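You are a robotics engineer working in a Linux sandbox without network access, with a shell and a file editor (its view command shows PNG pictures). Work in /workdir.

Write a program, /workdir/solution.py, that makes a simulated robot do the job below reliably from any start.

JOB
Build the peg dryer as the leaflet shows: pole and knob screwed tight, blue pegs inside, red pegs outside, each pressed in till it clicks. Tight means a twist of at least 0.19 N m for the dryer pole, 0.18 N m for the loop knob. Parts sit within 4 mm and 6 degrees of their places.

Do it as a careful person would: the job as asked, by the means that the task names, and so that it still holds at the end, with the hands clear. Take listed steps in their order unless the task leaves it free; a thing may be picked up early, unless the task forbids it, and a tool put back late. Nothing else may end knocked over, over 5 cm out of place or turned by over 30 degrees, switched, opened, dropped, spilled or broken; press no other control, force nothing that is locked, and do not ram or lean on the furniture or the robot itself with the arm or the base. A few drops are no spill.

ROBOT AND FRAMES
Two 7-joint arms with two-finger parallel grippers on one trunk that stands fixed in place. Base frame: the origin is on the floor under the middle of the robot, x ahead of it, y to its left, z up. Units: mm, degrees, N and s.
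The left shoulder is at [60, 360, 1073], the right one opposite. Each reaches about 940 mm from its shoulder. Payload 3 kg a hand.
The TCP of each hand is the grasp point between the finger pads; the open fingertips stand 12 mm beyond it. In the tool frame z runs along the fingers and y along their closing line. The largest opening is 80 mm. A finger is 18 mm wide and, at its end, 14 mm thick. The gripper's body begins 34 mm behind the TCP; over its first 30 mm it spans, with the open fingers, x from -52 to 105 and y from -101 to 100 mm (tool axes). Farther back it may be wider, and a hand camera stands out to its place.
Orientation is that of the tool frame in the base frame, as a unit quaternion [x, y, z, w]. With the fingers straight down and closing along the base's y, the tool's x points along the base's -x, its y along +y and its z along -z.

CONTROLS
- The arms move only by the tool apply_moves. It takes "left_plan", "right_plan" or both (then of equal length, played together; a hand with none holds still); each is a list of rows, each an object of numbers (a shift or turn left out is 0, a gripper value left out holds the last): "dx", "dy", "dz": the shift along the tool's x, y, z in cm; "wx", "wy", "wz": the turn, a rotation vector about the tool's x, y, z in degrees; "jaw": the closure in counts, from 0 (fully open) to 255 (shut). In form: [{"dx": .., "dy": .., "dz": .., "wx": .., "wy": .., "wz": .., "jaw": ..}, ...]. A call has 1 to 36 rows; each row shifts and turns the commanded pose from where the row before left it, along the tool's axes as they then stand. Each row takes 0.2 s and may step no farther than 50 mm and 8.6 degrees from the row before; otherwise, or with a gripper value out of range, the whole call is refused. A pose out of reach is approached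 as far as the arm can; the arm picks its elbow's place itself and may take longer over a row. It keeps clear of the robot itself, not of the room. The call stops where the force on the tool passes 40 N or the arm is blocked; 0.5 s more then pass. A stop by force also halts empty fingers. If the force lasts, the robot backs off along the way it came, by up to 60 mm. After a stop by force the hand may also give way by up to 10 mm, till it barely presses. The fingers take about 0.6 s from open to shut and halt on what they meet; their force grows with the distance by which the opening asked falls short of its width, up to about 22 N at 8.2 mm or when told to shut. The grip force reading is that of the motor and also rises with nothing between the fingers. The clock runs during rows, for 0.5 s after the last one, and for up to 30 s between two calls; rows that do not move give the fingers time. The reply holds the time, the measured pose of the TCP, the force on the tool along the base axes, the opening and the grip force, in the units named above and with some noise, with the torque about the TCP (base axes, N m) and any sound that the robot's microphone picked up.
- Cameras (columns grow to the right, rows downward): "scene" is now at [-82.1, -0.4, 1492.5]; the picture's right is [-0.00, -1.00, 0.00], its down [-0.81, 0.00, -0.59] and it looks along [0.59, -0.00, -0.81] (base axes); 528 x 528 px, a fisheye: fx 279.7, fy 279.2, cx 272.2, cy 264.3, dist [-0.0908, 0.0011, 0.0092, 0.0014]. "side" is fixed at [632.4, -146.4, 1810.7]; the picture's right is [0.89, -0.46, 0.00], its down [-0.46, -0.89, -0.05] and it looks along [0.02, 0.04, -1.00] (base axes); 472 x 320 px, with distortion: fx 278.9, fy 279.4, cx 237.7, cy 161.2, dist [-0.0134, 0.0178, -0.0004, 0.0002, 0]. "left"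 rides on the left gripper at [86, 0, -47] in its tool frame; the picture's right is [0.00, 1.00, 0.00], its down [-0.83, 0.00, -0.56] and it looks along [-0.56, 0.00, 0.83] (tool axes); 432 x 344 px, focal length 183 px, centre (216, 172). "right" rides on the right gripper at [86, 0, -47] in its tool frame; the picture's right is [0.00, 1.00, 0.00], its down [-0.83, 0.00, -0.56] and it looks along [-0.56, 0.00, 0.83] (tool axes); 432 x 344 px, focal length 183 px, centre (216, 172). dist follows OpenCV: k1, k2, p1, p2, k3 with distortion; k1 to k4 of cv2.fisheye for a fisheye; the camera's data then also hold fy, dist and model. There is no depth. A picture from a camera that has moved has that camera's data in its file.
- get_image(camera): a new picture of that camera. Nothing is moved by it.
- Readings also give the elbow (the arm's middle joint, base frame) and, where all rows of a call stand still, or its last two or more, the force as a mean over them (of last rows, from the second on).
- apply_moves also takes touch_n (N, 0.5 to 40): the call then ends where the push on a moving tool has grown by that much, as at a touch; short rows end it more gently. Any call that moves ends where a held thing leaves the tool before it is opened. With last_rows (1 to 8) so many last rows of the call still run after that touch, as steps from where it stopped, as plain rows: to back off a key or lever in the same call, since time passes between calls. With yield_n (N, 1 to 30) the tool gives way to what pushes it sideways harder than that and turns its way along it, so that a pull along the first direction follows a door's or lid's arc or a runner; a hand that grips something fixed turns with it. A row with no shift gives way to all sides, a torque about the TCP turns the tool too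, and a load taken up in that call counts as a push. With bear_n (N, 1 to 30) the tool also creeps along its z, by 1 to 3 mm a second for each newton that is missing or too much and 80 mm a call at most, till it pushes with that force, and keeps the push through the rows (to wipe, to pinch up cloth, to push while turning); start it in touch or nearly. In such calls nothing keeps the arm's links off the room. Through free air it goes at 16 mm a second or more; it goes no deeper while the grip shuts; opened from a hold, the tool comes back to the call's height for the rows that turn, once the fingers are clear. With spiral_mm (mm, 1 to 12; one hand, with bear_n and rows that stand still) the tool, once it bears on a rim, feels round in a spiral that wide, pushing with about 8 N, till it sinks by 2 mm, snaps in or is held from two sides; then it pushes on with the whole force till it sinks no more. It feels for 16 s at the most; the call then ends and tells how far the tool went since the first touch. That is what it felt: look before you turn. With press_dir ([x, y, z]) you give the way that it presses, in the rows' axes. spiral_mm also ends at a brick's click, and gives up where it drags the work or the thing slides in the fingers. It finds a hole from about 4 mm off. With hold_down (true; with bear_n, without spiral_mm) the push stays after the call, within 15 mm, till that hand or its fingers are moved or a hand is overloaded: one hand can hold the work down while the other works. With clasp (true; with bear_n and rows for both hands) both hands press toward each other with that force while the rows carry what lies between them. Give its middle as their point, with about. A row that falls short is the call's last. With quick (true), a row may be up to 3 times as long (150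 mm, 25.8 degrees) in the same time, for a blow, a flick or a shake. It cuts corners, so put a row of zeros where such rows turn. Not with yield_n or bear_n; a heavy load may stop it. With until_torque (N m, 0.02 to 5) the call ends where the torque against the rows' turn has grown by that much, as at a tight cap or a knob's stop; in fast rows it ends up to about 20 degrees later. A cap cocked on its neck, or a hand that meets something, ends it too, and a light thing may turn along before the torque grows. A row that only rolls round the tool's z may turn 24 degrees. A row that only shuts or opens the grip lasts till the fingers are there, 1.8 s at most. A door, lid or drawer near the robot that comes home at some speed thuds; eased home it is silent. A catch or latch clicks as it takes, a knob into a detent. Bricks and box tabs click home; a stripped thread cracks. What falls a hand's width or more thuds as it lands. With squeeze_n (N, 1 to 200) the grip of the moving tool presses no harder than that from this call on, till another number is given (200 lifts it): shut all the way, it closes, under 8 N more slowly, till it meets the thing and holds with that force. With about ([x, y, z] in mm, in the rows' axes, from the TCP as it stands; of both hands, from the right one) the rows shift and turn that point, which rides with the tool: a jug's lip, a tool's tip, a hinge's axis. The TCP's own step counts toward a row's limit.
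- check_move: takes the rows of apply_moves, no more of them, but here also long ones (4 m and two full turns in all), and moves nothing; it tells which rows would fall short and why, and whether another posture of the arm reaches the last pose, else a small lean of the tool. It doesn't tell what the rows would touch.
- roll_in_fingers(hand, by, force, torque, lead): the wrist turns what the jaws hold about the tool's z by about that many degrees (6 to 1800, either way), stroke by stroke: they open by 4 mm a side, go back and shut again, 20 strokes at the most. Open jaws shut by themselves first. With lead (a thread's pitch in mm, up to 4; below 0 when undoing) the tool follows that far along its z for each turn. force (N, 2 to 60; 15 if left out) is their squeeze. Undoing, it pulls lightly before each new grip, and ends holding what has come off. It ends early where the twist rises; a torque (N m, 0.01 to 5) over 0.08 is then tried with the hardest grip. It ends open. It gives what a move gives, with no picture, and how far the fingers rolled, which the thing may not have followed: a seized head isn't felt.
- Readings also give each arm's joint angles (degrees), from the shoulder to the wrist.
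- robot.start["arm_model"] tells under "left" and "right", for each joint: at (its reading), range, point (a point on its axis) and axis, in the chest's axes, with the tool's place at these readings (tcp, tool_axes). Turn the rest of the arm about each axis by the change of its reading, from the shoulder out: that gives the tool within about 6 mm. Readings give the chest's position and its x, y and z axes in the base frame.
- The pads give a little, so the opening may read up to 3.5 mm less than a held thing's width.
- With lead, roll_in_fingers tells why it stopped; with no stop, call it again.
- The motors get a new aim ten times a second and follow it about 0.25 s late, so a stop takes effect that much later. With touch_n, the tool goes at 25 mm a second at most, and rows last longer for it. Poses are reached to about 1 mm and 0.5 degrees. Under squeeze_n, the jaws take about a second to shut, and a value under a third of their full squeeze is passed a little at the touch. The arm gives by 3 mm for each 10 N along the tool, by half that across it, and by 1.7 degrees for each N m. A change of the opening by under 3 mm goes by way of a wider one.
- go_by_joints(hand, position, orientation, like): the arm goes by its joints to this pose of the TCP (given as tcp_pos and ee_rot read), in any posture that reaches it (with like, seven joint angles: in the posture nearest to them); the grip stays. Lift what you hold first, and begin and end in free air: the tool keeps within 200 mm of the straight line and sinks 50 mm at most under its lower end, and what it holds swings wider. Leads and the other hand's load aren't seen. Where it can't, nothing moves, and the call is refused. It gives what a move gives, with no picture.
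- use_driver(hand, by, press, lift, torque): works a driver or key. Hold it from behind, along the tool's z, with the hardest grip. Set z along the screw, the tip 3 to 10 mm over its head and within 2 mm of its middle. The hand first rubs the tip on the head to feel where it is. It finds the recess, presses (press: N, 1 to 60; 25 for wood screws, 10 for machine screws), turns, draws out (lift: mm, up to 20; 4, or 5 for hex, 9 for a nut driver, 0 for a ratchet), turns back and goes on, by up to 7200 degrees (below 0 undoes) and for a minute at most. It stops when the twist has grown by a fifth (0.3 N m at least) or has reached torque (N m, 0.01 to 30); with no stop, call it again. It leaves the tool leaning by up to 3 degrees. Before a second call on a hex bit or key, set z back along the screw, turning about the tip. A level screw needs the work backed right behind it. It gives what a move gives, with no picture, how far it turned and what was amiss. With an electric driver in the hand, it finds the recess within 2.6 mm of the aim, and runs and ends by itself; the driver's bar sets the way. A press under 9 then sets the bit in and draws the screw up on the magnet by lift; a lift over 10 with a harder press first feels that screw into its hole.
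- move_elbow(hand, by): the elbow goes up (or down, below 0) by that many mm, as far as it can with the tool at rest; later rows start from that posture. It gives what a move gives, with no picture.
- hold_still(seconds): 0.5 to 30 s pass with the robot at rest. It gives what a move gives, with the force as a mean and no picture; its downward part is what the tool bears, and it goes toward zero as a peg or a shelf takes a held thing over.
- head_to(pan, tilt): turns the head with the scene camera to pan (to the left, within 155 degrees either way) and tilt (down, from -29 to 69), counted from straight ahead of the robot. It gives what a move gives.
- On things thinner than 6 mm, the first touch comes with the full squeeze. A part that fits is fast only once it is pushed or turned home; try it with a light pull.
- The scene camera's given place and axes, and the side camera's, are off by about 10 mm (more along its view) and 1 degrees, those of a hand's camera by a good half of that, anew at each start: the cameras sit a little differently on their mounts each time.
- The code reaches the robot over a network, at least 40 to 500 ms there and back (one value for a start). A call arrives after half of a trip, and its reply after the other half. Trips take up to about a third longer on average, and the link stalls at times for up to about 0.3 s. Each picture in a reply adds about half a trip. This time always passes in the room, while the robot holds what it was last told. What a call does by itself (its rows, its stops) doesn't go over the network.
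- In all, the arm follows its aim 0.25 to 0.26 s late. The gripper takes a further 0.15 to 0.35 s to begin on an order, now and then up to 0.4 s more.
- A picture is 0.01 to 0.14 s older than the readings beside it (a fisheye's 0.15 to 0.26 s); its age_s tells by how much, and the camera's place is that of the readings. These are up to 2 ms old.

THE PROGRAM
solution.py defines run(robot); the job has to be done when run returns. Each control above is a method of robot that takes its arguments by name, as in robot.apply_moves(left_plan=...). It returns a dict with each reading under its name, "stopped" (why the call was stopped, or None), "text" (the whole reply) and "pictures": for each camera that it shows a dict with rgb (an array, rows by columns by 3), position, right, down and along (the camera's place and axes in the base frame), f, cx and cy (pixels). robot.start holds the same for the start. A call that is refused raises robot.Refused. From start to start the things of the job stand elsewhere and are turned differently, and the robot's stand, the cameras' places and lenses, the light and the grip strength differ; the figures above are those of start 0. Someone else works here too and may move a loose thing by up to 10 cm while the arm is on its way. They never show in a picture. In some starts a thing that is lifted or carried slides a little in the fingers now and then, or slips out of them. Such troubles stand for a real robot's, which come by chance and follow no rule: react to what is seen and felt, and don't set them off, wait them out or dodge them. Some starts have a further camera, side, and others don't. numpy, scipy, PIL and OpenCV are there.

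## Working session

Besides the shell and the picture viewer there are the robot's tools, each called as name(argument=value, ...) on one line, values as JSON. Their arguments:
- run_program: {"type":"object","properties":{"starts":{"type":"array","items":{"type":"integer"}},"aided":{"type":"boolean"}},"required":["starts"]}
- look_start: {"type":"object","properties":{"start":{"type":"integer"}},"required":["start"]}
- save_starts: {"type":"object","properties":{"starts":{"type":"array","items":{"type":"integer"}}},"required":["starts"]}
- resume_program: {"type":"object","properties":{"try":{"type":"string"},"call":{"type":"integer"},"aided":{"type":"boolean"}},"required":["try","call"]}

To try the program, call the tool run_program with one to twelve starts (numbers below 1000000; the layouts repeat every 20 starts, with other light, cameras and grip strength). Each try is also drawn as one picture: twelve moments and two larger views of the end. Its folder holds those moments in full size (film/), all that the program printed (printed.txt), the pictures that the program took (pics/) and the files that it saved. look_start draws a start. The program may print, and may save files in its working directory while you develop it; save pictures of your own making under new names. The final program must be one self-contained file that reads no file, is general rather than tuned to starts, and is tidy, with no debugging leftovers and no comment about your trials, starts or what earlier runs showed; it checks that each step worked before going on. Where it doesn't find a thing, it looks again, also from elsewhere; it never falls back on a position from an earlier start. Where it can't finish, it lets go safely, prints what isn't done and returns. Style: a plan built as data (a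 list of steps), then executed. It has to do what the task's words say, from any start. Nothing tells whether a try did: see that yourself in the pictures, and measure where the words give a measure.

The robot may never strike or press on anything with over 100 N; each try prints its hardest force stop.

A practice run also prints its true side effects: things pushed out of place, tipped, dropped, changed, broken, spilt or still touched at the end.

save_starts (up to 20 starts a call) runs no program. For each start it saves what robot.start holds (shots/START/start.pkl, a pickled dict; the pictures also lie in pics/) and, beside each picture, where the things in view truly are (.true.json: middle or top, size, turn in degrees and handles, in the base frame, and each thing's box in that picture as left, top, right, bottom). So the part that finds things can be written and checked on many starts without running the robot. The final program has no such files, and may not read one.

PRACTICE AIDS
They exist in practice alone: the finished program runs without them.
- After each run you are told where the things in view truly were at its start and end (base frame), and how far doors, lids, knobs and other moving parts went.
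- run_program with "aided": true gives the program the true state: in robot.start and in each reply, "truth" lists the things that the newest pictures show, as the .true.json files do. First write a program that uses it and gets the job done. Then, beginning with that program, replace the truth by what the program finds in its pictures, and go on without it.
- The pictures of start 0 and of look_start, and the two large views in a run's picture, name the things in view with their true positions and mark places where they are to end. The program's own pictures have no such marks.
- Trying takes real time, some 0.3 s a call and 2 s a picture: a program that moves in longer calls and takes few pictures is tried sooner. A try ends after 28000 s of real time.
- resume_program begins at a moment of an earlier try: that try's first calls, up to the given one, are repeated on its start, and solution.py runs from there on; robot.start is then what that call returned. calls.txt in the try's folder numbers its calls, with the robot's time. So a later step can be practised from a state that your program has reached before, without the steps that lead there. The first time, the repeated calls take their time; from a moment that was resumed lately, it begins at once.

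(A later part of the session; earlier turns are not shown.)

```bash
cd /workdir && head -c 29000 src/d_job.py
```

```text
# ----------------------------------------------------------------------------------------
# The job

TABLE_HEIGHT = 750
WORK_SPOT = np.array([660, -30])
STANDOFF = 60
TIGHT, TIGHT_ENOUGH = 0.29, 0.22
RACK_HEIGHT = 62

# Height of the fingertips on the upright part, its width there, the opening to take it with, how far to lift it,
# and how high above the table it waits.
Grip = namedtuple("Grip", "tips width opening lift stand")
GRIPS = {
    "foot": Grip(15.5, 28, 48, 8, 0),
    "dish": Grip(4.5, 3.5, 26, 30, 0),
    "pole": Grip(153, 12, 34, 35, 8),
    "hub": Grip(14, 56, 80, 30, 0),
    "arm": Grip(18.5, 22, 38, 35, 3),
    "disc": Grip(1.5, 54, 78, 30, 0),
    "knob": Grip(3, 30, 50, 30, 0),
    "blue peg": Grip(55.5, 20, 34, 74, 8),
    "red peg": Grip(55.5, 20, 34, 74, 8),
}

# A part's place: the part it goes on, the pose of the opening in that part's frame, how far the new part's
# origin ends below that opening, how far above its end it begins to go in, and how far above its end it may stop.
Seat = namedtuple("Seat", "name kind onto mouth depth entry play pitch", defaults=[0])

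# Sideways tries, along and across the camera's direction, where a part catches on the way in.
NUDGES = [(0, 0), (0.8, 0), (-0.8, 0), (0, 0.7), (0, -0.7), (1.7, 0), (-1.7, 0), (1, 1), (-1, -1), (1, -1), (-1, 1),
          (2.6, 0), (-2.6, 0), (0, 1.6), (0, -1.6)]


def styles(kind):
    """The ways to grip an upright part, as a cost and a tool pose in the part's frame."""
    leans = (0,) if kind in ("pole", "knob", "arm") else (0, 15, 30)
    spots = {"dish": [(0, 68.2), (0, -68.2)], "arm": [(18, 0)]}.get(kind, [(0, 0)])
    return [(0.8 * lean, shift(*spot, GRIPS[kind].tips + 12 * np.cos(np.radians(lean)) + 9 * np.sin(np.radians(lean)))
             @ down(0, lean)) for lean in leans for spot in spots]


def spins(period):
    return [turn(z=angle) for angle in range(0, 360, period or 15)]


def viewpoint(target, yaw, pitch, distance):
    """The tool pose from which the camera looks straight at the target."""
    return shift(*target) @ down(yaw, pitch) @ shift(*-place_of(CAMERA @ shift(z=distance)))


class Job:
    def __init__(self, robot):
        self.hands = {side: Hand(robot, side) for side in ("left", "right")}
        self.hand = None
        self.table, self.tables = TABLE_HEIGHT, {}
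        self.loose, self.fixtures, self.built = [], [], {}
        self.tight = set()

    @property
    def bodies(self):
        return self.loose + self.fixtures + list(self.built.values())

    # Getting about

    def clutter(self, width, without=(), loaded=True):
        return Clutter(self.hand, [b for b in self.bodies if b not in without], self.table, width, loaded)

    def travel(self, goal, width=None):
        way = self.clutter(max(self.hand.width, width or 0)).route(goal)
        self.hand.move(*way, width=width, rest=2)

    def park(self, hand):
        return shift(470, 400 * hand.sign, self.table + 300) @ down(0)

    def begin(self):
        for hand in self.hands.values():
            rest = self.park(hand)
            hand.move(shift(z=max(0, rest[2, 3] - hand.aim[2, 3])) @ hand.aim, rest, width=80)

    def take_over(self, side):
        """Parks the other hand.  Each arm has its own idea of the table's height."""
        if self.hand is not self.hands[side]:
            if self.hand:
                self.travel(self.park(self.hand))
            self.hand = self.hands[side]
            self.raise_table(self.tables.get(side, self.table) - self.table)

    def raise_table(self, rise):
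        self.table += rise
        for body in self.bodies:
            body.pose = shift(z=rise) @ body.pose

    def look_round(self, target, stations):
        """Pictures of the target from those stations (wrist turn, pitch, distance, sideways shift) that can be reached."""
        hand, views = self.hand, []
        clutter = self.clutter(80)
        for twist, pitch, distance, aside in stations:
            yaw = hand.bearing(target) - hand.sign * (45 + twist)
            poses = [viewpoint(target, yaw, pitch, distance + more) @ shift(y=aside) for more in (0, 30, 60, 90)]
            poses = [pose for pose in poses if hand.slack(pose) > 3 and clutter.gap(pose) > 20]
            if poses:
                self.travel(poses[0], 80)
                views.append(hand.look())
        return views

    # Finding the parts

    def overview(self, stations):
        views = []
        for x, y, height, yaw in stations:
            self.travel(shift(x, y * self.hand.sign, self.table + height) @ down(yaw * self.hand.sign, 8), 80)
            views.append(self.hand.look())
        return views

    def spots(self, near=None, reach=150):
        spots = [np.array(spot) for spot in itertools.product(range(540, 961, TILE), range(-600, 601, TILE))]
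        return [spot for spot in spots if norm(spot - self.hand.shoulder[:2]) < 880
                and (near is None or norm(spot - near[:2]) < reach)]

    def find(self, views, kind, count, spots):
        """Adds up to count parts of a kind to the known ones, and returns those."""
        shape, others, found = SHAPES[kind], self.bodies, []
        rest = shift(-shape.middle[0], 0, self.table + GRIPS[kind].stand)
        if "peg" in kind:
            others = others + [Body("rack", shift(750, 0, self.table), Shape([box(500, 1300, (0, RACK_HEIGHT))]))]
        for score, body in search(views, kind, [(rest, min(shape.period, 180))], spots, others):
            if len(found) < count and score > 0.6 and not overlaps(body, self.bodies):
                if kind == "arm":
                    self.tell_ends(views, body)
                found.append(body)
                self.loose.append(body)
        return found

    def tell_ends(self, views, arm):
        """An arm's outline is nearly the same either way round; its holes tell which way it lies."""
        rivals = [arm.copy(), arm.copy(about(shift(*arm.middle), turn(z=180)) @ arm.pose)]
        rows, others = grid(steps(3, 1), steps(3, 1), wz=steps(2, 1)), [b for b in self.bodies if b is not arm]
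        scores = [sum(Freedom([rival.copy()], shift(*arm.middle), [10] * 6).scan([view], others, rows, 1, False)
                      for view in views) for rival in rivals]
        arm.pose = rivals[int(np.argmax(scores))].pose

    def survey(self, wanted, marks):
        """Finds this hand's parts, then adjusts its camera on them."""
        self.loose = [part for part in self.loose if part.kind not in wanted]
        for stations in ([(540, 170, 280, 0), (540, 340, 280, 0)], [(620, 90, 260, 25), (620, 400, 260, -25)],
                         [(600, -20, 290, 0), (680, 250, 280, 0)]):
            views = self.overview(stations)
            for kind, count in wanted.items():
                count -= sum(part.kind == kind for part in self.loose)
                if count:
                    self.find(views, kind, count, self.spots())
            parts = [part for part in self.loose if part.kind in wanted]
            if len(parts) == sum(wanted.values()):
                break
        else:
            raise Trouble("not all parts are to be seen")
        self.place_rack()
        target = np.mean([part.middle + [0, 0, part.shape.height / 2] for part in parts if part.kind in marks], 0)
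        views += self.look_round(target, [(-125, 0, 160, 0), (-45, 25, 180, 50), (-45, -22, 180, -50),
                                          (40, 15, 150, 0), (40, 0, 230, 70), (130, 0, 160, 0)])
        rise = fit_mount(views, parts, self.bodies)
        for body in self.bodies:
            if body not in parts:
                body.pose = shift(z=rise) @ body.pose
        self.table = self.tables[self.hand.side] = self.table + rise
        self.place_rack()

    def place_rack(self):
        heads = np.float32([part.middle[:2] for part in self.loose if "peg" in part.kind])
        if len(heads):
            centre, (length, width), yaw = cv2.minAreaRect(heads)
            shape = Shape([box(length + 44, width + 44, (0, RACK_HEIGHT))])
            self.fixtures = [Body("rack", shift(*centre, self.table) @ turn(z=yaw), shape)]

    def locate(self, part, view, reach):
        """Measures a loose part anew.  If it is gone, it is looked for nearby and the step starts afresh."""
        others, home, turning = self.bodies, part.pose, part.shape.period > 0
        freedom = Freedom([part], shift(*part.middle), [5, 5, 0.2, 0, 0, 5 * turning])
        score = freedom.scan([view], others, grid(steps(reach, 1.5), steps(reach, 1.5), wz=steps(reach * turning, 1.5)), 1.5)
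        if score > 0.5 and fit([view], [part], [freedom], others)[part] > 0.45:
            return norm(place_of(part.pose) - place_of(home))
        self.loose.remove(part)
        self.find([view], part.kind, 1, self.spots(place_of(home)))
        raise Trouble("the %s is no longer where it was" % part.kind)

    def next_part(self, kind):
        """The loose part of that kind which is nearest to the work, looked for again if none is known."""
        for stations in ([], [(540, 170, 280, 0), (540, 340, 280, 0)], [(620, 90, 290, 25), (620, 400, 260, -25)]):
            if stations:
                self.find(self.overview(stations), kind, 1, self.spots())
            parts = [part for part in self.loose if part.kind == kind]
            if parts:
                return min(parts, key=lambda part: norm(part.middle[:2] - WORK_SPOT))
        raise Trouble("no %s is to be seen" % kind)

    # Watching the dryer and the part in the fingers

    def track_dryer(self, views, rise=0.05):
        """Measures all that is built so far.  Hub and arms have play until the knob is tight."""
        built, others = self.built, self.bodies
        everything = list(built.values())
        base = built.get("dish", built["foot"])
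        whole = Freedom(everything, built["foot"].pose, [1.5, 1.5, rise, 0, 0, 0])
        if any(view.shows(base, others) > 0.15 for view in views):
            if whole.scan(views, others, grid(steps(9, 1.5), steps(9, 1.5)), 1.5, judges=[base]) < 0.35:
                self.refind_dryer(views, base)
        freedoms, give = [whole], 0.15 if "knob" in self.tight else 1
        freedoms += [Freedom([b], b.pose, [0.5, 0.5, 0.2, 0, 0, 0]) for b in everything if b.kind in ("foot", "dish")]
        if "hub" in built:
            hub = built["hub"]
            cross = Freedom([b for b in everything if b.kind not in ("foot", "dish", "pole")], shift(*hub.middle),
                            [0.3, 0.3, 0.1, 2 * give, 2 * give, 6])
            judges = [b for b in everything if b.kind in ("hub", "arm")]
            cross.scan(views, others, grid(wz=steps(24, 0.75)), 1.5, judges=judges)
            freedoms.append(cross)
        for name, body in built.items():
            if body.kind == "arm":
                pegs = [built[seat.name] for seat in SEATS.values() if seat.onto == name and seat.name in built]
                arm = Freedom([body] + pegs, body.pose @ shift(z=17), [0.3, 0.3, 0.2, 1.5 * give, 3 * give, 1.5])
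                arm.scan(views, others, grid(wy=steps(8 * give, 1), wz=steps(3, 1)), 1, False, [body])
                freedoms.append(arm)
            elif body.kind in ("disc", "knob"):
                freedoms.append(Freedom([body], body.pose, [0.3, 0.3, 0.5, 0.5, 0.5, 0]))
        fit(views, [b for b in everything if b.kind != "knob" and "peg" not in b.kind], freedoms, others)
        self.table += whole.used[2]

    def refind_dryer(self, views, base):
        others = [body for body in self.bodies if body not in self.built.values()]
        found = search(views, base.kind, [(shift(z=base.pose[2, 3]), 0)], self.spots(base.middle), others)
        if not found or found[0][0] < 0.4:
            raise Trouble("the dryer is not to be seen")
        way = shift(*(found[0][1].middle - base.middle)[:2])
        for body in self.built.values():
            body.pose = way @ body.pose
        raise Trouble("the dryer has moved")

    def study(self):
        """Measures the dryer from several sides, with the hand that is to work on it."""
        top = max(body.points[:, 2].max() for body in self.built.values())
        target = [*self.built["foot"].middle[:2], top - 50]
        views = self.look_round(target, [(-90, 0, 190, 0), (0, 10, 190, 0), (100, 0, 190, 0)])
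        if len(views) < 2:
            raise Trouble("the dryer can't be looked at")
        self.track_dryer(views, rise=1)
        self.track_dryer(views, rise=1)

    def check_load(self, view):
        """Measures the part in the fingers, which may have slid since it was gripped."""
        hand, (gripper, part), others = self.hand, view.riders, self.bodies
        part.pose = gripper.pose @ hand.gripped
        before = view.project(part.points)
        freedom = Freedom([part], gripper.pose, [3, 0.4, 3, 1, 4, 1])
        freedom.scan([view], others, grid(x=steps(10, 1), z=steps(12, 1), wy=steps(15, 1.5)), 0.8, False)
        slid = np.median(norm(view.project(part.points) - before, axis=1)[view.inside(before)]) > 2.5
        if not slid:
            part.pose = gripper.pose @ hand.gripped
            freedom = Freedom([part], gripper.pose, [0.4, 0.3, 0.4, 0.5, 0.7, 0.5])
        support = fit([view], [part], [freedom], others)[part]
        if support < 0.35 or hand.width < GRIPS[part.kind].width - 4.5:
            raise Trouble("the %s is not properly in the fingers" % part.kind)
        hand.hold = inv(gripper.pose) @ part.pose
        if slid:
            hand.gripped = hand.hold

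    # Handling the parts

    def seat_pose(self, seat):
        """Where the part is to end, upright."""
        if not seat.onto:
            return self.work_spot()
        mouth = self.built[seat.onto].pose @ seat.mouth
        yaw = self.hands["right"].bearing(place_of(mouth)) - 48 if seat.kind == "hub" else yaw_of(mouth)
        return shift(*place_of(mouth)) @ turn(z=yaw) @ shift(z=-seat.depth)

    def work_spot(self):
        """A free place for the foot where both arms reach all round the dryer."""
        points = np.vstack([body.points[:, :2] for body in self.bodies if body.kind != "foot"])
        spots = WORK_SPOT + grid(np.arange(0, 60, 5), steps(80, 5))[:, :2]
        costs = [norm(spot - WORK_SPOT) + 10 * max(0, 96 - norm(points - spot, axis=1).min()) for spot in spots]
        return shift(*spots[np.argmin(costs)], self.table)

    def best_spin(self, seat, hold, yaw, without=()):
        """The cost of the best way to turn the held part at its seat, and that turn."""
        hand, pose = self.hand, self.seat_pose(seat)
        clutter, options = self.clutter(GRIPS[seat.kind].opening, without, loaded=False), []
        for spin in spins(0 if seat.pitch else SHAPES[seat.kind].period):
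            tool = pose @ spin @ inv(hold)
            _, tool_yaw, twist = hand.split(tool)
            cost = clutter.cost([tool, shift(z=seat.entry + 28) @ tool])
            options.append((cost + (-twist / 10 if seat.pitch else abs(tool_yaw - yaw) / 25), spin))
        return min(options, key=lambda option: option[0])

    def best_grasp(self, part, grasps):
        """The cost of the best of the grasps, given in the part's frame, and that grasp."""
        clutter, yaw = self.clutter(GRIPS[part.kind].opening, [part]), self.hand.split(self.hand.aim)[1]
        costs = [clutter.cost([part.pose @ grasp @ shift(z=-back) for back in (0, STANDOFF / 2, STANDOFF)])
                 + abs(self.hand.split(part.pose @ grasp)[1] - yaw) / 25 for grasp in grasps]
        return min(costs), grasps[int(np.argmin(costs))]

    def plan_grasp(self, part, seat):
        options = []
        for cost, style in styles(part.kind):
            if not options or cost < min(option[0] for option in options):
                taking, grasp = self.best_grasp(part, [spin @ style for spin in spins(part.shape.period)])
                if np.isfinite(taking):
                    yaw = self.hand.split(part.pose @ grasp)[1]
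                    options.append((cost + taking + self.best_spin(seat, inv(grasp), yaw, [part])[0], grasp))
        options = [option for option in options if np.isfinite(option[0])]
        return min(options, key=lambda option: option[0])[1] if options else None

    def pick(self, part, grasp, opening, lift):
        hand = self.hand
        self.travel(part.pose @ grasp @ shift(z=-STANDOFF), opening)
        if self.locate(part, hand.look(), 15) > 3:
            self.travel(part.pose @ grasp @ shift(z=-STANDOFF))
            self.locate(part, hand.look(), 6)
        goal = part.pose @ grasp
        if hand.move(goal @ shift(z=-5), goal, pace=(5, 2), rest=1, touch_n=5):
            short = norm(place_of(hand.pose) - place_of(goal))
            hand.move(hand.aim @ shift(z=-1 if short < 4 else -STANDOFF + short), pace=10, rest=1)
            if short >= 4:
                raise Trouble("the fingers met something on the way to the %s" % part.kind)
        self.locate(part, hand.look(), 6)
        off = place_of(inv(hand.pose) @ part.pose @ grasp)
        if norm(off[:2]) > 1.5:
            hand.settle(hand.aim @ shift(*off[:2]))
        hand.fingers(0)
        if not -4.5 < hand.width - GRIPS[part.kind].width < 3:
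            raise Trouble("the fingers missed the %s" % part.kind)
        off = inv(hand.pose) @ part.pose @ grasp
        hand.hold = hand.gripped = shift(off[0, 3], 0, off[2, 3]) @ turn(y=rotvec(off)[1]) @ inv(grasp)
        hand.load = part
        self.loose.remove(part)
        hand.move(shift(z=6) @ hand.aim, shift(z=lift) @ hand.aim, pace=(3, 12), rest=2)
        self.check_load(hand.look())

    def let_go(self, opening):
        hand = self.hand
        hand.load = None
        hand.fingers(opening)
        hand.move(hand.aim @ shift(z=-STANDOFF), pace=15, rest=2)

    def set_down(self, pose, opening):
        """Puts the held part back among the loose ones, at that pose."""
        hand, part = self.hand, self.hand.load
        tool = pose @ inv(hand.hold)
        self.travel(shift(z=10) @ tool)
        hand.move(shift(z=-5) @ tool, pace=2.5, touch_n=3)
        part.pose = pose
        self.loose.append(part)
        self.let_go(opening)

    def draw_nearer(self, part):
        """Takes an arm that lies too far off with a leaning hand, and lays it down nearer."""
        cost, grasp = self.best_grasp(part, [shift(50, 0, 27) @ turn(x=lean) @ down(0) for lean in (-16, 16)])
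        if part.kind != "arm" or not np.isfinite(cost):
            raise Trouble("there is no way to grip the %s" % part.kind)
        side = np.sign(part.pose[:3, 1] @ (self.hand.shoulder - part.middle))
        pose = part.pose @ shift(y=side * 70)
        self.pick(part, grasp, 44, 10)
        self.set_down(pose, 44)

    def bring(self, seat):
        """Carries the held part to just above its seat, looking at both.  Returns the tool's pose at the seat."""
        hand, views = self.hand, []
        cost, spin = self.best_spin(seat, hand.hold, hand.split(hand.aim)[1])
        if not np.isfinite(cost):
            raise Trouble("there is no way to bring the %s to its place" % seat.name)
        for height in (28, 6) if seat.onto else (8,):
            above = shift(z=seat.entry + height) @ self.seat_pose(seat) @ spin @ inv(hand.hold)
            if not views:
                self.travel(above)
            elif hand.move(above, pace=5, rest=2, touch_n=4):
                raise Trouble("the %s met something above its place" % seat.name)
            views.append(hand.look())
            self.check_load(views[-1])
            if seat.onto:
                self.track_dryer(views)
        return self.seat_pose(seat) @ spin @ inv(hand.hold)

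    def lower(self, seat, tool):
        """Lowers the held part into its seat by touch, trying a little aside where it catches."""
        hand, height = self.hand, seat.entry + 2
        ahead = turn(z=hand.split(tool)[1])[:3, :2]
        for nudge in NUDGES:
            goal = shift(*(ahead @ nudge)) @ tool
            hand.settle(shift(z=height + 1.5) @ goal)
            touched = hand.move(shift(z=-5) @ goal, pace=3, touch_n=5)
            height = hand.pose[2, 3] - tool[2, 3]
            if not touched:
                raise Trouble("the %s met nothing at its place" % seat.name)
            if height < seat.play:
                return
        raise Trouble("the %s does not go in" % seat.name)

    def click(self, seat):
        hand = self.hand
        for force in (12, 20, None):
            if "snap" in hand.text or "click" in hand.text:
                return
            if force:
                hand.move(shift(z=-9) @ hand.aim, pace=1, touch_n=force)
        raise Trouble("the %s did not click" % seat.name)

    def start_thread(self, seat):
        """Gives the held part a first turn about its own axis, and tries with a light pull whether it holds."""
        hand = self.hand
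        axis, sweep = shift(*hand.load.middle), min(270, hand.split(hand.aim)[2] + 145)
        hand.move(*[shift(z=-seat.pitch * angle / 360) @ about(axis, turn(z=-angle)) @ hand.aim
                    for angle in np.arange(7.5, sweep + 1, 7.5)])
        rest = hand.aim
        if not hand.move(shift(z=5) @ rest, pace=0.8, touch_n=3):
            raise Trouble("the thread of the %s did not take" % seat.name)
        hand.move(rest, pace=2)

    def run_down(self, seat, height):
        """Screws the part, which stands that high above its seat, down stroke by stroke until it resists."""
        hand, grip = self.hand, GRIPS[seat.kind]
        for _ in range(int(height / seat.pitch * 360 / 290) + 3):
            hand.fingers(grip.width + 16)
            hand.roll(hand.split(hand.aim)[2] - 145)
            place = place_of(self.seat_pose(seat)) + [0, 0, max(height, 0) + grip.tips + 12]
            hand.settle(shift(*place) @ down(hand.split(hand.aim)[1]))
            hand.fingers(0)
            if hand.roll(290, seat.pitch, until_torque=0.08):
                break
            height -= seat.pitch * 290 / 360

    def check_seated(self, seat, views):
        """Whether the pictures show the part, and at its proper height."""
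        body = self.built[seat.name]
        others = [other for other in self.bodies if other is not body]
        freedom = Freedom([body.copy()], body.pose, [1, 1, 5, 1, 1, 30])
        rows = grid(z=np.arange(-2, 12, 0.5), wz=steps(90 * (seat.kind == "knob"), 10))
        score = freedom.scan(views, others, rows, 0.8, False)
        if seat.kind == "knob":
            body.pose = body.pose @ turn(z=freedom.used[5])
        return score > 0.45 and freedom.used[2] < 3

    def install(self, name):
        hand, seat = self.hand, SEATS[name]
        grip = GRIPS[seat.kind]
        if name not in self.built:
            while not hand.load:
                part = self.next_part(seat.kind)
                grasp = self.plan_grasp(part, seat)
                if grasp is None:
                    self.draw_nearer(part)
                else:
                    self.pick(part, grasp, grip.opening, grip.lift)
            part, tool = hand.load, self.bring(seat)
            self.lower(seat, tool)
            if "peg" in seat.kind:
                self.click(seat)
            if seat.pitch:
                self.start_thread(seat)
            height = part.pose[2, 3] - self.seat_pose(seat)[2, 3]
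            part.pose = self.seat_pose(seat) @ turn(z=0 if seat.kind in ("hub", "arm") else yaw_of(part.pose))
            self.built[name], hand.load = part, None
            if seat.pitch:
                self.run_down(seat, height)
            self.let_go(grip.opening)
        views = [hand.look()]
        self.track_dryer(views)
        if not self.check_seated(seat, views):
            print("the %s may not be seated" % name)

    def tighten(self, name, height, width, lean, sweep):
        """Grips a screwed part at that height, leaning as given, and turns it until the torque says it is tight."""
        hand, body, opening = self.hand, self.built[name], width + 22
        axis, clutter = body.pose @ turn(z=-yaw_of(body.pose)), self.clutter(opening)
        options = []
        for spin in spins(0):
            tool = axis @ spin @ shift(z=height) @ down(0, lean)
            turned = [about(axis, turn(z=-angle)) @ tool for angle in np.arange(0, sweep + 1, 15)]
            if all(abs(hand.split(a)[2] - hand.split(b)[2]) < 90 for a, b in zip(turned, turned[1:])):
                cost = clutter.cost(turned + [pose @ shift(z=-STANDOFF) for pose in (turned[0], turned[-1])])
                options.append((cost + abs(hand.split(tool)[2] + 60 * hand.sign - sweep / 2) / 20, tool))
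        cost, tool = min(options, key=lambda option: option[0])
        if not np.isfinite(cost):
            raise Trouble("there is no way to grip the %s for tightening" % name)
        self.travel(tool @ shift(z=-STANDOFF), opening)
        if hand.move(tool, pace=5, touch_n=5):
            raise Trouble("the fingers met something on the way to the %s" % name)
        for _ in range(8):
            hand.settle(tool)
            torque, turned = self.wrench(axis, width, sweep)
            hand.fingers(opening)
            if torque > TIGHT_ENOUGH:
                self.tight.add(name)
                print("%s tightened with %.2f N m" % (name, torque))
                return self.let_go(opening)
            hand.move(*[about(axis, turn(z=-angle)) @ tool for angle in np.arange(turned, 0, -7)], tool)
        raise Trouble("the %s does not get tight" % name)

    def wrench(self, axis, width, sweep):
        """Grips and turns clockwise in small steps.  Returns the greatest torque and how far it turned."""
        hand = self.hand
        zero = hand.twist(4)
        hand.fingers(0)
        if abs(hand.width - width) > 4.5:
            raise Trouble("the fingers missed the part to tighten")
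        torque, most, turned = 0.0, 0.0, 0.0
        while turned < sweep and most < TIGHT:
            angle = np.clip((TIGHT - torque) / 0.03, 2, 7)
            hand.move(about(axis, turn(z=-angle)) @ hand.aim)
            turned, torque = turned + angle, hand.torque[2] - zero
            if torque > TIGHT_ENOUGH - 0.02:
                torque = hand.twist(3) - zero
                most = max(most, torque)
        return most, turned

    def back_off(self):
        """After a trouble: up and away from whatever the hand was at."""
        hand = self.hand
        if not hand.load:
            hand.fingers(min(80, hand.width + 14))
        way = shift(z=30) @ hand.aim if hand.load else hand.aim @ shift(z=-30)
        if hand.slack(way) > 0:
            hand.move(way, pace=10)

    def finish(self):
        self.travel(self.park(self.hand))


# ----------------------------------------------------------------------------------------
# The plan

ARMS = {"arm 1": 0, "arm 2": 180, "arm 3": 90, "arm 4": 270}
SEATS = {seat.name: seat for seat in [
    Seat("foot", "foot", None, None, 0, 0, 3),
    Seat("dish", "dish", "foot", shift(z=14), 0, 22, 3),
    Seat("pole", "pole", "foot", shift(z=22), 0, 14, 9, pitch=1.5),
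    Seat("hub", "hub", "pole", shift(z=182), 42, 57, 3),
    *[Seat(name, "arm", "hub", turn(z=angle) @ shift(18, 0, 22), 17, 17, 4) for name, angle in ARMS.items()],
    Seat("disc", "disc", "pole", shift(z=182), 8, 23, 2.5),
    Seat("knob", "knob", "pole", shift(z=183), 0, 14, 10, pitch=1.25),
    *[Seat("%s on %s" % (kind, name), kind, name, shift(along, 0, 29), 54, 54, 5)
      for kind, along in (("blue peg", 55), ("red peg", 101)) for name in ARMS],
]}

Step = namedtuple("Step", "title hand action details")
PLAN = [
    Step("find the parts on the left", "left", Job.survey,
         dict(wanted={"hub": 1, "disc": 1, "arm": 4, "knob": 1}, marks=("hub", "disc"))),
    Step("find the parts on the right", "right", Job.survey,
         dict(wanted={"foot": 1, "dish": 1, "blue peg": 4, "red peg": 4, "pole": 1}, marks=("blue peg", "red peg"))),
    Step("stand the foot within reach", "right", Job.install, dict(name="foot")),
    Step("lay the dish on the foot", "right", Job.install, dict(name="dish")),
    Step("screw the pole on", "right", Job.install, dict(name="pole")),
    Step("tighten the pole", "right", Job.tighten, dict(name="pole", height=138, width=36, lean=60, sweep=45)),
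    Step("measure the pole", "left", Job.study, {}),
    Step("put the hub on", "left", Job.install, dict(name="hub")),
    *[Step("put %s in" % name, "left", Job.install, dict(name=name)) for name in ARMS],
    Step("lay the disc on", "left", Job.install, dict(name="disc")),
    Step("screw the knob on", "left", Job.install, dict(name="knob")),
    Step("tighten the knob", "left", Job.tighten, dict(name="knob", height=15, width=30, lean=0, sweep=150)),
    Step("measure the arms", "right", Job.study, {}),
    *[Step("press in the " + name, "right", Job.install, dict(name=name)) for name in SEATS if "peg" in name],
    Step("take the hands away", "right", Job.finish, {}),
]
ATTEMPTS = 5


def attempt(job, robot, step):
    for _ in range(AT
```

```bash
cd /workdir && tail -c +29001 src/d_job.py; cat dev/wrap.py dev/build.py
```

```text
TEMPTS):
        try:
            job.take_over(step.hand)
            step.action(job, **step.details)
            return True
        except (Trouble, robot.Refused) as trouble:
            print("%s: %s" % (step.title, trouble))
            try:
                job.back_off()
            except (Trouble, robot.Refused):
                pass
    return False


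def run(robot):
    job = Job(robot)
    job.begin()
    for index, step in enumerate(PLAN):
        if not attempt(job, robot, step):
            print("Not done:", "; ".join(step.title for step in PLAN[index:]))
            return
        print("done:", step.title)


# ======================= development wrapper (not part of the final program) =======================
import pickle as _pk, time as _tm, traceback as _tb, base64 as _b64, zlib as _zl
np.set_printoptions(precision=2, suppress=True, linewidth=220)
_S = dict(n=0, t=0.0, job=None, views=[], cpu=_tm.process_time(), truth=None)
def _show(T): return np.r_[place_of(T), rotvec(T)]
def _dump(b): return (b.kind, b.pose.copy(), (b.shape.solids[0].high - b.shape.solids[0].low).tolist() if b.kind == 'rack' else None)
def _state(job):
    return dict(table=job.table, tables=dict(job.tables), loose=[_dump(b) for b in job.loose], fixtures=[_dump(b) for b in job.fixtures],
                built={k: _dump(b) for k, b in job.built.items()}, tight=set(job.tight), side=job.hand.side if job.hand else None,
                extra={k: v for k, v in job.__dict__.items() if k not in ('hands', 'hand', 'table', 'tables', 'loose', 'fixtures', 'built', 'tight')},
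                hands={s: dict(mount=h.mount.copy(), offset=h.offset.copy(), aim=h.aim.copy(), pose=h.pose.copy(), width=h.width, hold=h.hold, gripped=h.gripped, load=_dump(h.load) if h.load else None) for s, h in job.hands.items()})
def _body(d): return Body(d[0], d[1], Shape([box(d[2][0], d[2][1], (0, d[2][2]))]) if d[2] else None)
def _restore(job, st):
    job.table, job.tables, job.tight = st['table'], dict(st['tables']), set(st['tight'])
    job.loose = [_body(d) for d in st['loose']]; job.fixtures = [_body(d) for d in st['fixtures']]; job.built = {k: _body(d) for k, d in st['built'].items()}
    job.__dict__.update(st.get('extra', {}))
    for s, h in job.hands.items():
        d = st['hands'][s]
        for k in ('mount', 'offset', 'aim', 'pose', 'width', 'hold', 'gripped'): setattr(h, k, d[k])
        h.load = _body(d['load']) if d['load'] else None
    job.hand = job.hands[st['side']] if st['side'] else None
def _flush():
    for rec in _S['views']:
        rec['after'] = _state(_S['job']); _pk.dump(rec, open('v%04d.pkl' % rec['n'], 'wb'))
    _S['views'] = []
class _Robot:
    def __init__(s, r): s._r = r; s.start = r.start; s.Refused = r.Refused
    def __getattr__(s, name):
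        def call(**k):
            _flush(); _S['n'] += 1
            r = getattr(s._r, name)(**k)
            _S['t'] = r.get('time', _S['t'])
            if name == 'get_image':
                pic = dict(r['pictures'][k['camera']]); pic['rgb'] = cv2.imencode('.png', np.asarray(pic['rgb']))[1].tobytes()
                _S['views'].append(dict(n=_S['n'], side=k['camera'], pic=pic, truth=r.get('truth'), before=_state(_S['job']))); _S['truth'] = r.get('truth')
                print('  #%d look %s' % (_S['n'], k['camera']))
            elif name == 'apply_moves':
                side = 'left' if 'left_plan' in k else 'right'
                ex = [l[:160] for l in r['text'].split('\n') if not l.startswith(('time', 'left_', 'right_', 'chest', 'head pan', 'left joints', 'right joints', 'stops so far')) and 'as much as was asked' not in l and l.strip()]
                T = np.eye(4); T[:3, :3] = Rotation.from_quat(r[side + '_ee_rot']).as_matrix(); T = T @ turn(y=180)
                print('  #%d t%.0f %s%d%s' % (_S['n'], _S['t'], side[0].upper(), len(k[side + '_plan']), ' TOUCH' if r['stopped'] else ''), r[side + '_tcp_pos'], 'yaw %.0f tilt %.1f' % (yaw_of(T), tilt_of(T)),
                      'F', r[side + '_ft_force'], 'T', r[side + '_torque'], 'w', r[side + '_width'], 'q7', r[side + '_joint angles'][6], ('>> ' + ' | '.join(ex)) if ex else '')
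            return r
        return call
_NAMES = {'foot': 'weighted foot', 'dish': 'drip dish', 'pole': 'dryer pole', 'hub': 'square hub', 'arm': 'dryer arm', 'disc': 'lock disc', 'knob': 'loop knob', 'blue peg': 'fork peg', 'red peg': 'fork peg'}
def _vs(b):
    c = [t for t in _S['truth'] or [] if t['name'] == _NAMES.get(b.kind)]
    if not c: return ''
    t = min(c, key=lambda t: norm(b.middle - t['centre']))
    return '(est-true %s tilt %s)' % (np.round(b.middle - t['centre'], 1), t['tilt'])
def _after(cls, name, fn):
    old = getattr(cls, name) if cls else globals()[name]
    def new(*a, **k):
        t = _tm.process_time(); r = old(*a, **k); fn(r, _tm.process_time() - t, *a, **k); return r
    setattr(cls, name, new) if cls else globals().__setitem__(name, new)
_S['scans'] = []
_after(Freedom, 'scan', lambda r, dt, f, *a, **k: _S['scans'].append((r, f.used.copy())))
_after(None, 'fit', lambda r, dt, *a, **k: _S.__setitem__('support', {b.kind[:4]: round(float(v), 2) for b, v in r.items()}))
_after(None, 'search', lambda r, dt, v, kind, *a, **k: print('    search %s %.1fs' % (kind, dt), ['%.2f@%d,%d' % (s, *b.middle[:2]) for s, b in r[:9]]))
_after(None, 'fit_mount', lambda r, dt, v, bodies, o: print('    mount %.1fs' % dt, _show(v[0].hand.mount), 'rise %.2f' % r, 'offset', v[0].hand.offset, len(v), _S['support'], *['\n       %s %s %s' % (b.kind, _show(b.pose)[[0, 1, 2, 5]], _vs(b)) for b in bodies]))
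_after(Job, 'locate', lambda r, dt, j, p, *a: print('    locate %s moved %.2f score %.2f' % (p.kind, r, _S['scans'][-1][0]), _S['support'], _show(p.pose)[[0, 1, 2, 5]], _vs(p)))
_after(Job, 'check_load', lambda r, dt, j, v: print('    load scan %.2f' % _S['scans'][-1][0], _S['scans'][-1][1][[0, 2, 4]], _S['support'], 'SLID' if j.hand.gripped is j.hand.hold else '', 'hold-anchor', _show(j.hand.hold @ inv(j.hand.gripped)), _vs(v.riders[-1]), '%.1fs' % dt))
_after(Job, 'track_dryer', lambda r, dt, j, *a, **k: print('    dryer %.1fs table %.2f' % (dt, j.table), _S['support'], ' '.join('%s%s' % (n[0] + n[-1], np.round(np.r_[place_of(b.pose), yaw_of(b.pose), tilt_of(b.pose)], 1)[:2 if n in ('foot', 'dish', 'pole') else 5]) for n, b in j.built.items() if 'peg' not in n), _vs(j.built.get('pole', j.built['foot']))))
_after(Job, 'check_seated', lambda r, dt, j, seat, v: print('    seated', seat.name, r, 'score %.2f' % _S['scans'][-1][0], _S['scans'][-1][1], _vs(j.built[seat.name])))
_after(Job, 'lower', lambda r, dt, j, seat, tool: print('    lowered', seat.name, 'off', place_of(j.hand.pose) - place_of(tool), 'in tool', place_of(inv(tool) @ j.hand.pose)[:2]))
_after(Clutter, 'route', lambda r, dt, c, g: dt > 0.7 and print('    route %.1fs' % dt))
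_after(Job, 'plan_grasp', lambda r, dt, *a: dt > 1 and print('    plan %.1fs' % dt))
_init = Job.__init__
def _newinit(j, robot): _init(j, robot); _S['job'] = j
Job.__init__ = _newinit
_attempt = attempt
def attempt(job, robot, step):
    i = PLAN.index(step) if step in PLAN else -1
    _pk.dump(dict(state=_state(job), n=_S['n'], step=i), open('s%02d.pkl' % i, 'wb'))
    print('== STEP %d %s (call %d, t %.0f, cpu %.0f)' % (i, step.title, _S['n'], _S['t'], _tm.process_time() - _S['cpu']))
    if i == _STOP: raise SystemExit
    return _attempt(job, robot, step)
_run = run
def run(robot):
    try:
        if _RESUME:
            d = _pk.loads(_zl.decompress(_b64.b64decode(_RESUME))); r = _Robot(robot)
            r.start = d['start']; job = Job(r); _restore(job, d['state']); _S['n'] = d['n']
            for step in PLAN[d['step']:]:
                if not attempt(job, r, step): print('FAILED'); break
        else: _run(_Robot(robot))
    except SystemExit: pass
    except Exception: print(_tb.format_exc())
    _flush(); print('== END t %.0f cpu %.0f' % (_S['t'], _tm.process_time() - _S['cpu']))
"""build.py final | dev [stop=N] [resume=runs/NNN_startK:step] [extra=file]"""
import sys,glob,pickle,zlib,base64
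src=''.join(open(f).read() for f in sorted(glob.glob('/workdir/src/[a-y]_*.py')))
o=dict(a.split('=') for a in sys.argv[2:])
if sys.argv[1]=='dev':
    res=''
    if 'resume' in o:
        run,step=o['resume'].split(':'); d=pickle.load(open('%s/s%02d.pkl'%(run,int(step)),'rb'))
        st=pickle.load(open('/workdir/shots/0/start.pkl','rb')); st['pictures']={k:{'position':v['position']} for k,v in st['pictures'].items()}; d['start']=st
        res=base64.b64encode(zlib.compress(pickle.dumps(d))).decode(); print('resume at call',d['n'])
    src+='\n_STOP=%s\n_RESUME=%r\n'%(o.get('stop','None'),res)+open('/workdir/dev/wrap.py').read()
    if 'extra' in o: src+=open(o['extra']).read()
open('/workdir/solution.py','w').write(src); compile(src,'s','exec'); print(len(src.split('\n')),'lines')
```

```bash
cd /workdir && python3 dev/build.py dev stop=3
```

```text
1415 lines
```

run_program(starts=[6,1], aided=true)

```text
start 6: the program ran to its end; ended at 115 s after 51 calls; force stops 0; side effects: none; picture: runs/017_start6/film.png
truly, at the start (base frame, mm): weighted foot middle [760.0, -20.0, 767.0], turned -90.0 degrees; drip dish middle [820.0, -245.0, 758.0], turned -90.0 degrees; square hub middle [630.0, 145.0, 760.0], turned -90.0 degrees; lock disc middle [630.0, 240.0, 753.0], turned -90.0 degrees; dryer arm middle [717.0, 260.0, 766.0], turned -90.0 degrees; dryer arm middle [769.0, 260.0, 766.0], turned -90.0 degrees; dryer arm middle [821.0, 260.0, 766.0], turned -90.0 degrees; dryer arm middle [873.0, 260.0, 766.0], turned -90.0 degrees; dryer pole middle [830.0, -395.0, 855.0], turned -90.0 degrees; loop knob middle [630.0, 330.0, 770.0], turned -90.0 degrees; fork peg middle [622.0, -352.0, 790.0], turned -90.0 degrees; fork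 peg middle [667.0, -352.0, 790.0], turned -90.0 degrees; fork peg middle [622.0, -262.0, 790.0], turned -90.0 degrees; fork peg middle [667.0, -217.0, 790.0], turned -90.0 degrees; fork peg middle [622.0, -307.0, 790.0], turned -90.0 degrees; fork peg middle [667.0, -307.0, 790.0], turned -90.0 degrees
truly, at the end (base frame, mm): weighted foot middle [660.0, -31.0, 767.0], turned -90.0 degrees; drip dish middle [820.0, -245.0, 758.0], turned -90.0 degrees; square hub middle [630.0, 145.0, 760.0], turned -90.0 degrees; lock disc middle [630.0, 240.0, 753.0], turned -90.0 degrees; dryer arm middle [717.0, 260.0, 766.0], turned -90.0 degrees; dryer arm middle [769.0, 260.0, 766.0], turned -90.0 degrees; dryer arm middle [821.0, 260.0, 766.0], turned -90.0 degrees; dryer arm middle [873.0, 260.0, 766.0], turned -90.0 degrees; dryer pole middle [830.0, -395.0, 855.0], turned -90.0 degrees; loop knob middle [630.0, 330.0, 770.0], turned -90.0 degrees; fork peg middle [622.0, -353.0, 790.0], turned -90.0 degrees; fork peg middle [667.0, -353.0, 790.0], turned -90.0 degrees; fork peg middle [622.0, -263.0, 790.0], turned -90.0 degrees; fork peg middle [667.0, -218.0, 790.0], turned -90.0 degrees; fork peg middle [622.0, -308.0, 790.0], turned -90.0 degrees; fork peg middle [667.0, -308.0, 790.0], turned -90.0 degrees
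ilt 0) 
       red peg [ 667.77 -217.5   756.98   -0.  ] (est-true [ 0.8 -0.5 -0. ] tilt 0) 
       pole [ 830.17 -395.28  757.     -0.  ] (est-true [ 0.2 -0.3  0.6] tilt 0)
done: find the parts on the right
== STEP 2 stand the foot within reach (call 35, t 85, cpu 35)
  #36 t96 R10 [759.7, -21.3, 835.9] yaw 180 tilt 0.1 F [0.3, -0.7, 0.1] T [0.04, 0.01, -0.02] w 47.9 q7 -141.5 
  #37 look right
    locate foot moved 0.58 score 1.00 {'foot': 0.94} [760.2  -19.93 748.84  -0.  ] (est-true [ 0.2  0.1 -0.1] tilt 0)
  #38 t100 R16 [761.1, -20.4, 776.0] yaw -180 tilt 0.1 F [-1.5, -0.4, 0.0] T [-0.02, -0.03, 0.01] w 47.9 q7 -142.0 
  #39 look right
    locate foot moved 0.42 score 0.90 {'foot': 0.78} [759.78 -19.99 748.87  -0.  ] (est-true [-0.2  0.  -0. ] tilt 0)
  #40 t102 R1 [761.1, -20.1, 776.2] yaw -180 tilt 0.1 F [-1.0, 1.2, -0.2] T [-0.04, -0.02, -0.12] w 27.6 q7 -142.0 
  #41 t104 R6 [760.8, -20.3, 779.9] yaw -180 tilt 0.1 F [0.2, -0.9, -10.8] T [0.02, 0.02, 0.0] w 27.6 q7 -141.9 
  #42 look right
    load scan 0.84 [0. 0. 0.] {'foot': 0.98}  hold-anchor [ 0.12  0.08  0.11 -0.01 -0.36 -0.  ] (est-true [-0.6 -0.2 -0.3] tilt 0) 0.4s
  #43 t106 R5 [661.7, -31.2, 783.8] yaw -180 tilt 0.5 F [0.0, -0.3, -11.2] T [-0.02, -0.03, -0.02] w 27.6 q7 -129.7 
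  #44 look right
    load scan 0.84 [ 1.   0.  -1.5] {'foot': 0.93}  hold-anchor [ 0.16  0.1   0.12 -0.   -0.37 -0.01] (est-true [-0.4 -0.3 -0.6] tilt 1) 0.4s
  #45 t108 R2 [660.9, -30.5, 779.9] yaw -180 tilt 0.5 F [0.2, 0.5, -11.0] T [0.02, -0.04, -0.03] w 27.6 q7 -129.6 
  #46 t109 R2 [660.9, -30.5, 779.8] yaw -180 tilt 0.5 F [0.1, -0.5, -10.7] T [-0.01, 0.03, -0.02] w 27.6 q7 -129.6 
  #47 t110 R2 [661.0, -30.5, 779.8] yaw -180 tilt 0.5 F [-0.7, 0.3, -10.5] T [-0.03, 0.02, -0.02] w 27.6 q7 -129.6 
  #48 t112 R3 TOUCH [661.1, -30.6, 776.1] yaw -180 tilt 0.5 F [0.8, 0.1, -9.2] T [-0.08, 0.06, -0.03] w 27.6 q7 -129.5 
    lowered foot off [-0.05 -0.7  -0.27] in tool [-0.05  0.7 ]
  #49 t113 R1 [661.4, -30.4, 776.6] yaw -180 tilt 0.6 F [-0.2, -0.6, 0.1] T [0.01, 0.0, -0.02] w 47.8 q7 -129.6 
  #50 t115 R7 [660.2, -30.2, 836.9] yaw -180 tilt 0.6 F [0.1, -0.5, -0.7] T [-0.02, 0.0, 0.01] w 47.8 q7 -130.9 
  #51 look right
    dryer 0.0s table 748.91 {'foot': 0.92} ft[660.1 -30.9] (est-true [ 0.1  0.1 -0.1] tilt 0)
    seated foot True score 0.89 [ 0.  0. -1.  0.  0.  0.] (est-true [ 0.1  0.1 -0.1] tilt 0)
done: stand the foot within reach
== STEP 3 lay the dish on the foot (call 51, t 115, cpu 37)
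== END t 115 cpu 37

start 1: the program ran to its end; ended at 108 s after 52 calls; force stops 0; side effects: none; picture: runs/017_start1/film.png
truly, at the start (base frame, mm): weighted foot middle [758.0, -24.0, 767.0], turned -89.0 degrees; drip dish middle [821.0, -248.0, 758.0], turned -89.0 degrees; square hub middle [625.0, 139.0, 760.0], turned -89.0 degrees; lock disc middle [624.0, 234.0, 753.0], turned -89.0 degrees; dryer arm middle [711.0, 256.0, 766.0], turned -89.0 degrees; dryer arm middle [763.0, 256.0, 766.0], turned -89.0 degrees; dryer arm middle [815.0, 257.0, 766.0], turned -89.0 degrees; dryer arm middle [867.0, 258.0, 766.0], turned -89.0 degrees; dryer pole middle [833.0, -398.0, 855.0], turned -89.0 degrees; loop knob middle [623.0, 324.0, 770.0], turned -89.0 degrees; fork peg middle [625.0, -358.0, 790.0], turned -89.0 degrees; fork peg middle [670.0, -358.0, 790.0], turned -89.0 degrees; fork peg middle [624.0, -268.0, 790.0], turned -89.0 degrees; fork peg middle [668.0, -223.0, 790.0], turned -89.0 degrees; fork peg middle [624.0, -313.0, 790.0], turned -89.0 degrees; fork peg middle [669.0, -313.0, 790.0], turned -89.0 degrees
truly, at the end (base frame, mm): weighted foot middle [660.0, -30.0, 767.0], turned -89.0 degrees; drip dish middle [821.0, -248.0, 758.0], turned -89.0 degrees; square hub middle [625.0, 139.0, 760.0], turned -89.0 degrees; lock disc middle [624.0, 234.0, 753.0], turned -89.0 degrees; dryer arm middle [711.0, 256.0, 766.0], turned -89.0 degrees; dryer arm middle [763.0, 256.0, 766.0], turned -89.0 degrees; dryer arm middle [815.0, 257.0, 766.0], turned -89.0 degrees; dryer arm middle [867.0, 258.0, 766.0], turned -89.0 degrees; dryer pole middle [833.0, -398.0, 855.0], turned -89.0 degrees; loop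 knob middle [623.0, 324.0, 770.0], turned -89.0 degrees; fork peg middle [625.0, -358.0, 790.0], turned -89.0 degrees; fork peg middle [670.0, -358.0, 790.0], turned -89.0 degrees; fork peg middle [624.0, -268.0, 790.0], turned -89.0 degrees; fork peg middle [668.0, -223.0, 790.0], turned -89.0 degrees; fork peg middle [624.0, -313.0, 790.0], turned -89.0 degrees; fork peg middle [669.0, -313.0, 790.0], turned -89.0 degrees
  0.  ] (est-true [ 0.2  0.4 -0.4] tilt 0) 
       pole [ 833.07 -397.8   757.03    0.  ] (est-true [0.1 0.2 0.7] tilt 0)
done: find the parts on the right
== STEP 2 stand the foot within reach (call 35, t 79, cpu 32)
  #36 t89 R11 [756.7, -23.5, 836.8] yaw 180 tilt 0.1 F [0.2, 0.0, 0.1] T [0.0, 0.0, -0.04] w 47.9 q7 -141.6 
  #37 look right
    locate foot moved 0.36 score 1.00 {'foot': 1.0} [757.7 -23.9 748.9   0. ] (est-true [-0.3  0.1  0. ] tilt 0)
  #38 t93 R16 [757.1, -23.9, 775.8] yaw 180 tilt 0.2 F [0.4, -0.1, 0.3] T [0.0, -0.01, -0.02] w 47.9 q7 -141.8 
  #39 look right
    locate foot moved 2.29 score 0.95 {'foot': 0.74} [755.43 -23.59 748.93   0.  ] (est-true [-2.6  0.4  0. ] tilt 0)
  #40 t94 R2 [756.2, -23.2, 776.2] yaw 180 tilt 0.3 F [-0.8, -0.2, 0.3] T [-0.04, 0.01, -0.01] w 47.9 q7 -141.6 
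  #41 t95 R1 [756.2, -23.6, 776.1] yaw 180 tilt 0.2 F [-1.3, -3.2, -0.1] T [-0.01, -0.04, -0.09] w 27.8 q7 -141.6 
  #42 t97 R6 [755.4, -23.5, 780.1] yaw 180 tilt 0.1 F [-0.4, -1.2, -9.9] T [0.0, 0.01, 0.0] w 27.8 q7 -141.5 
  #43 look right
    load scan 0.83 [3. 0. 0.] {'foot': 0.97} SLID hold-anchor [-0.  0.  0.  0.  0.  0.] (est-true [0.5 0.5 0.1] tilt 0) 0.4s
  #44 t99 R5 [657.4, -30.5, 785.2] yaw 180 tilt 0.5 F [-0.5, -0.5, -10.2] T [-0.03, 0.0, 0.01] w 27.8 q7 -131.0 
  #45 look right
    load scan 0.85 [0. 0. 0.] {'foot': 0.94}  hold-anchor [ 0.07 -0.02  0.05 -0.02 -0.06 -0.  ] (est-true [0.6 0.2 0.2] tilt 1) 0.3s
  #46 t101 R2 [657.8, -30.8, 780.9] yaw 180 tilt 0.5 F [0.7, -0.2, -10.8] T [0.0, -0.02, 0.04] w 27.8 q7 -130.9 
  #47 t102 R2 [657.8, -30.8, 780.9] yaw 180 tilt 0.5 F [0.3, -0.1, -10.6] T [0.0, 0.05, 0.0] w 27.8 q7 -130.9 
  #48 t103 R2 [657.8, -30.8, 780.9] yaw 180 tilt 0.5 F [0.5, -0.1, -11.2] T [0.0, 0.03, -0.01] w 27.8 q7 -130.9 
  #49 t104 R3 TOUCH [658.1, -29.7, 776.4] yaw 180 tilt 0.5 F [0.3, -0.6, -9.0] T [-0.1, 0.0, 0.09] w 27.8 q7 -130.8 
    lowered foot off [0.13 0.45 0.32] in tool [ 0.13 -0.45]
  #50 t106 R1 [658.2, -29.7, 776.6] yaw 180 tilt 0.6 F [0.4, -0.7, 0.1] T [-0.01, -0.01, -0.02] w 47.8 q7 -130.8 
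  #51 t108 R7 [657.7, -29.1, 833.8] yaw 180 tilt 0.5 F [-0.2, 0.4, -0.5] T [0.01, -0.01, -0.01] w 47.8 q7 -132.1 
  #52 look right
    dryer 0.1s table 748.88 {'foot': 1.0} ft[659.8 -29.8] (est-true [-0.2  0.2 -0.1] tilt 0)
    seated foot True score 0.89 [0. 0. 0. 0. 0. 0.] (est-true [-0.2  0.2 -0.1] tilt 0)
done: stand the foot within reach
== STEP 3 lay the dish on the foot (call 52, t 108, cpu 34)
== END t 108 cpu 34
```

```bash
cd /workdir; ls runs | tail -3
```

```text
016_start6
017_start1
017_start6
```

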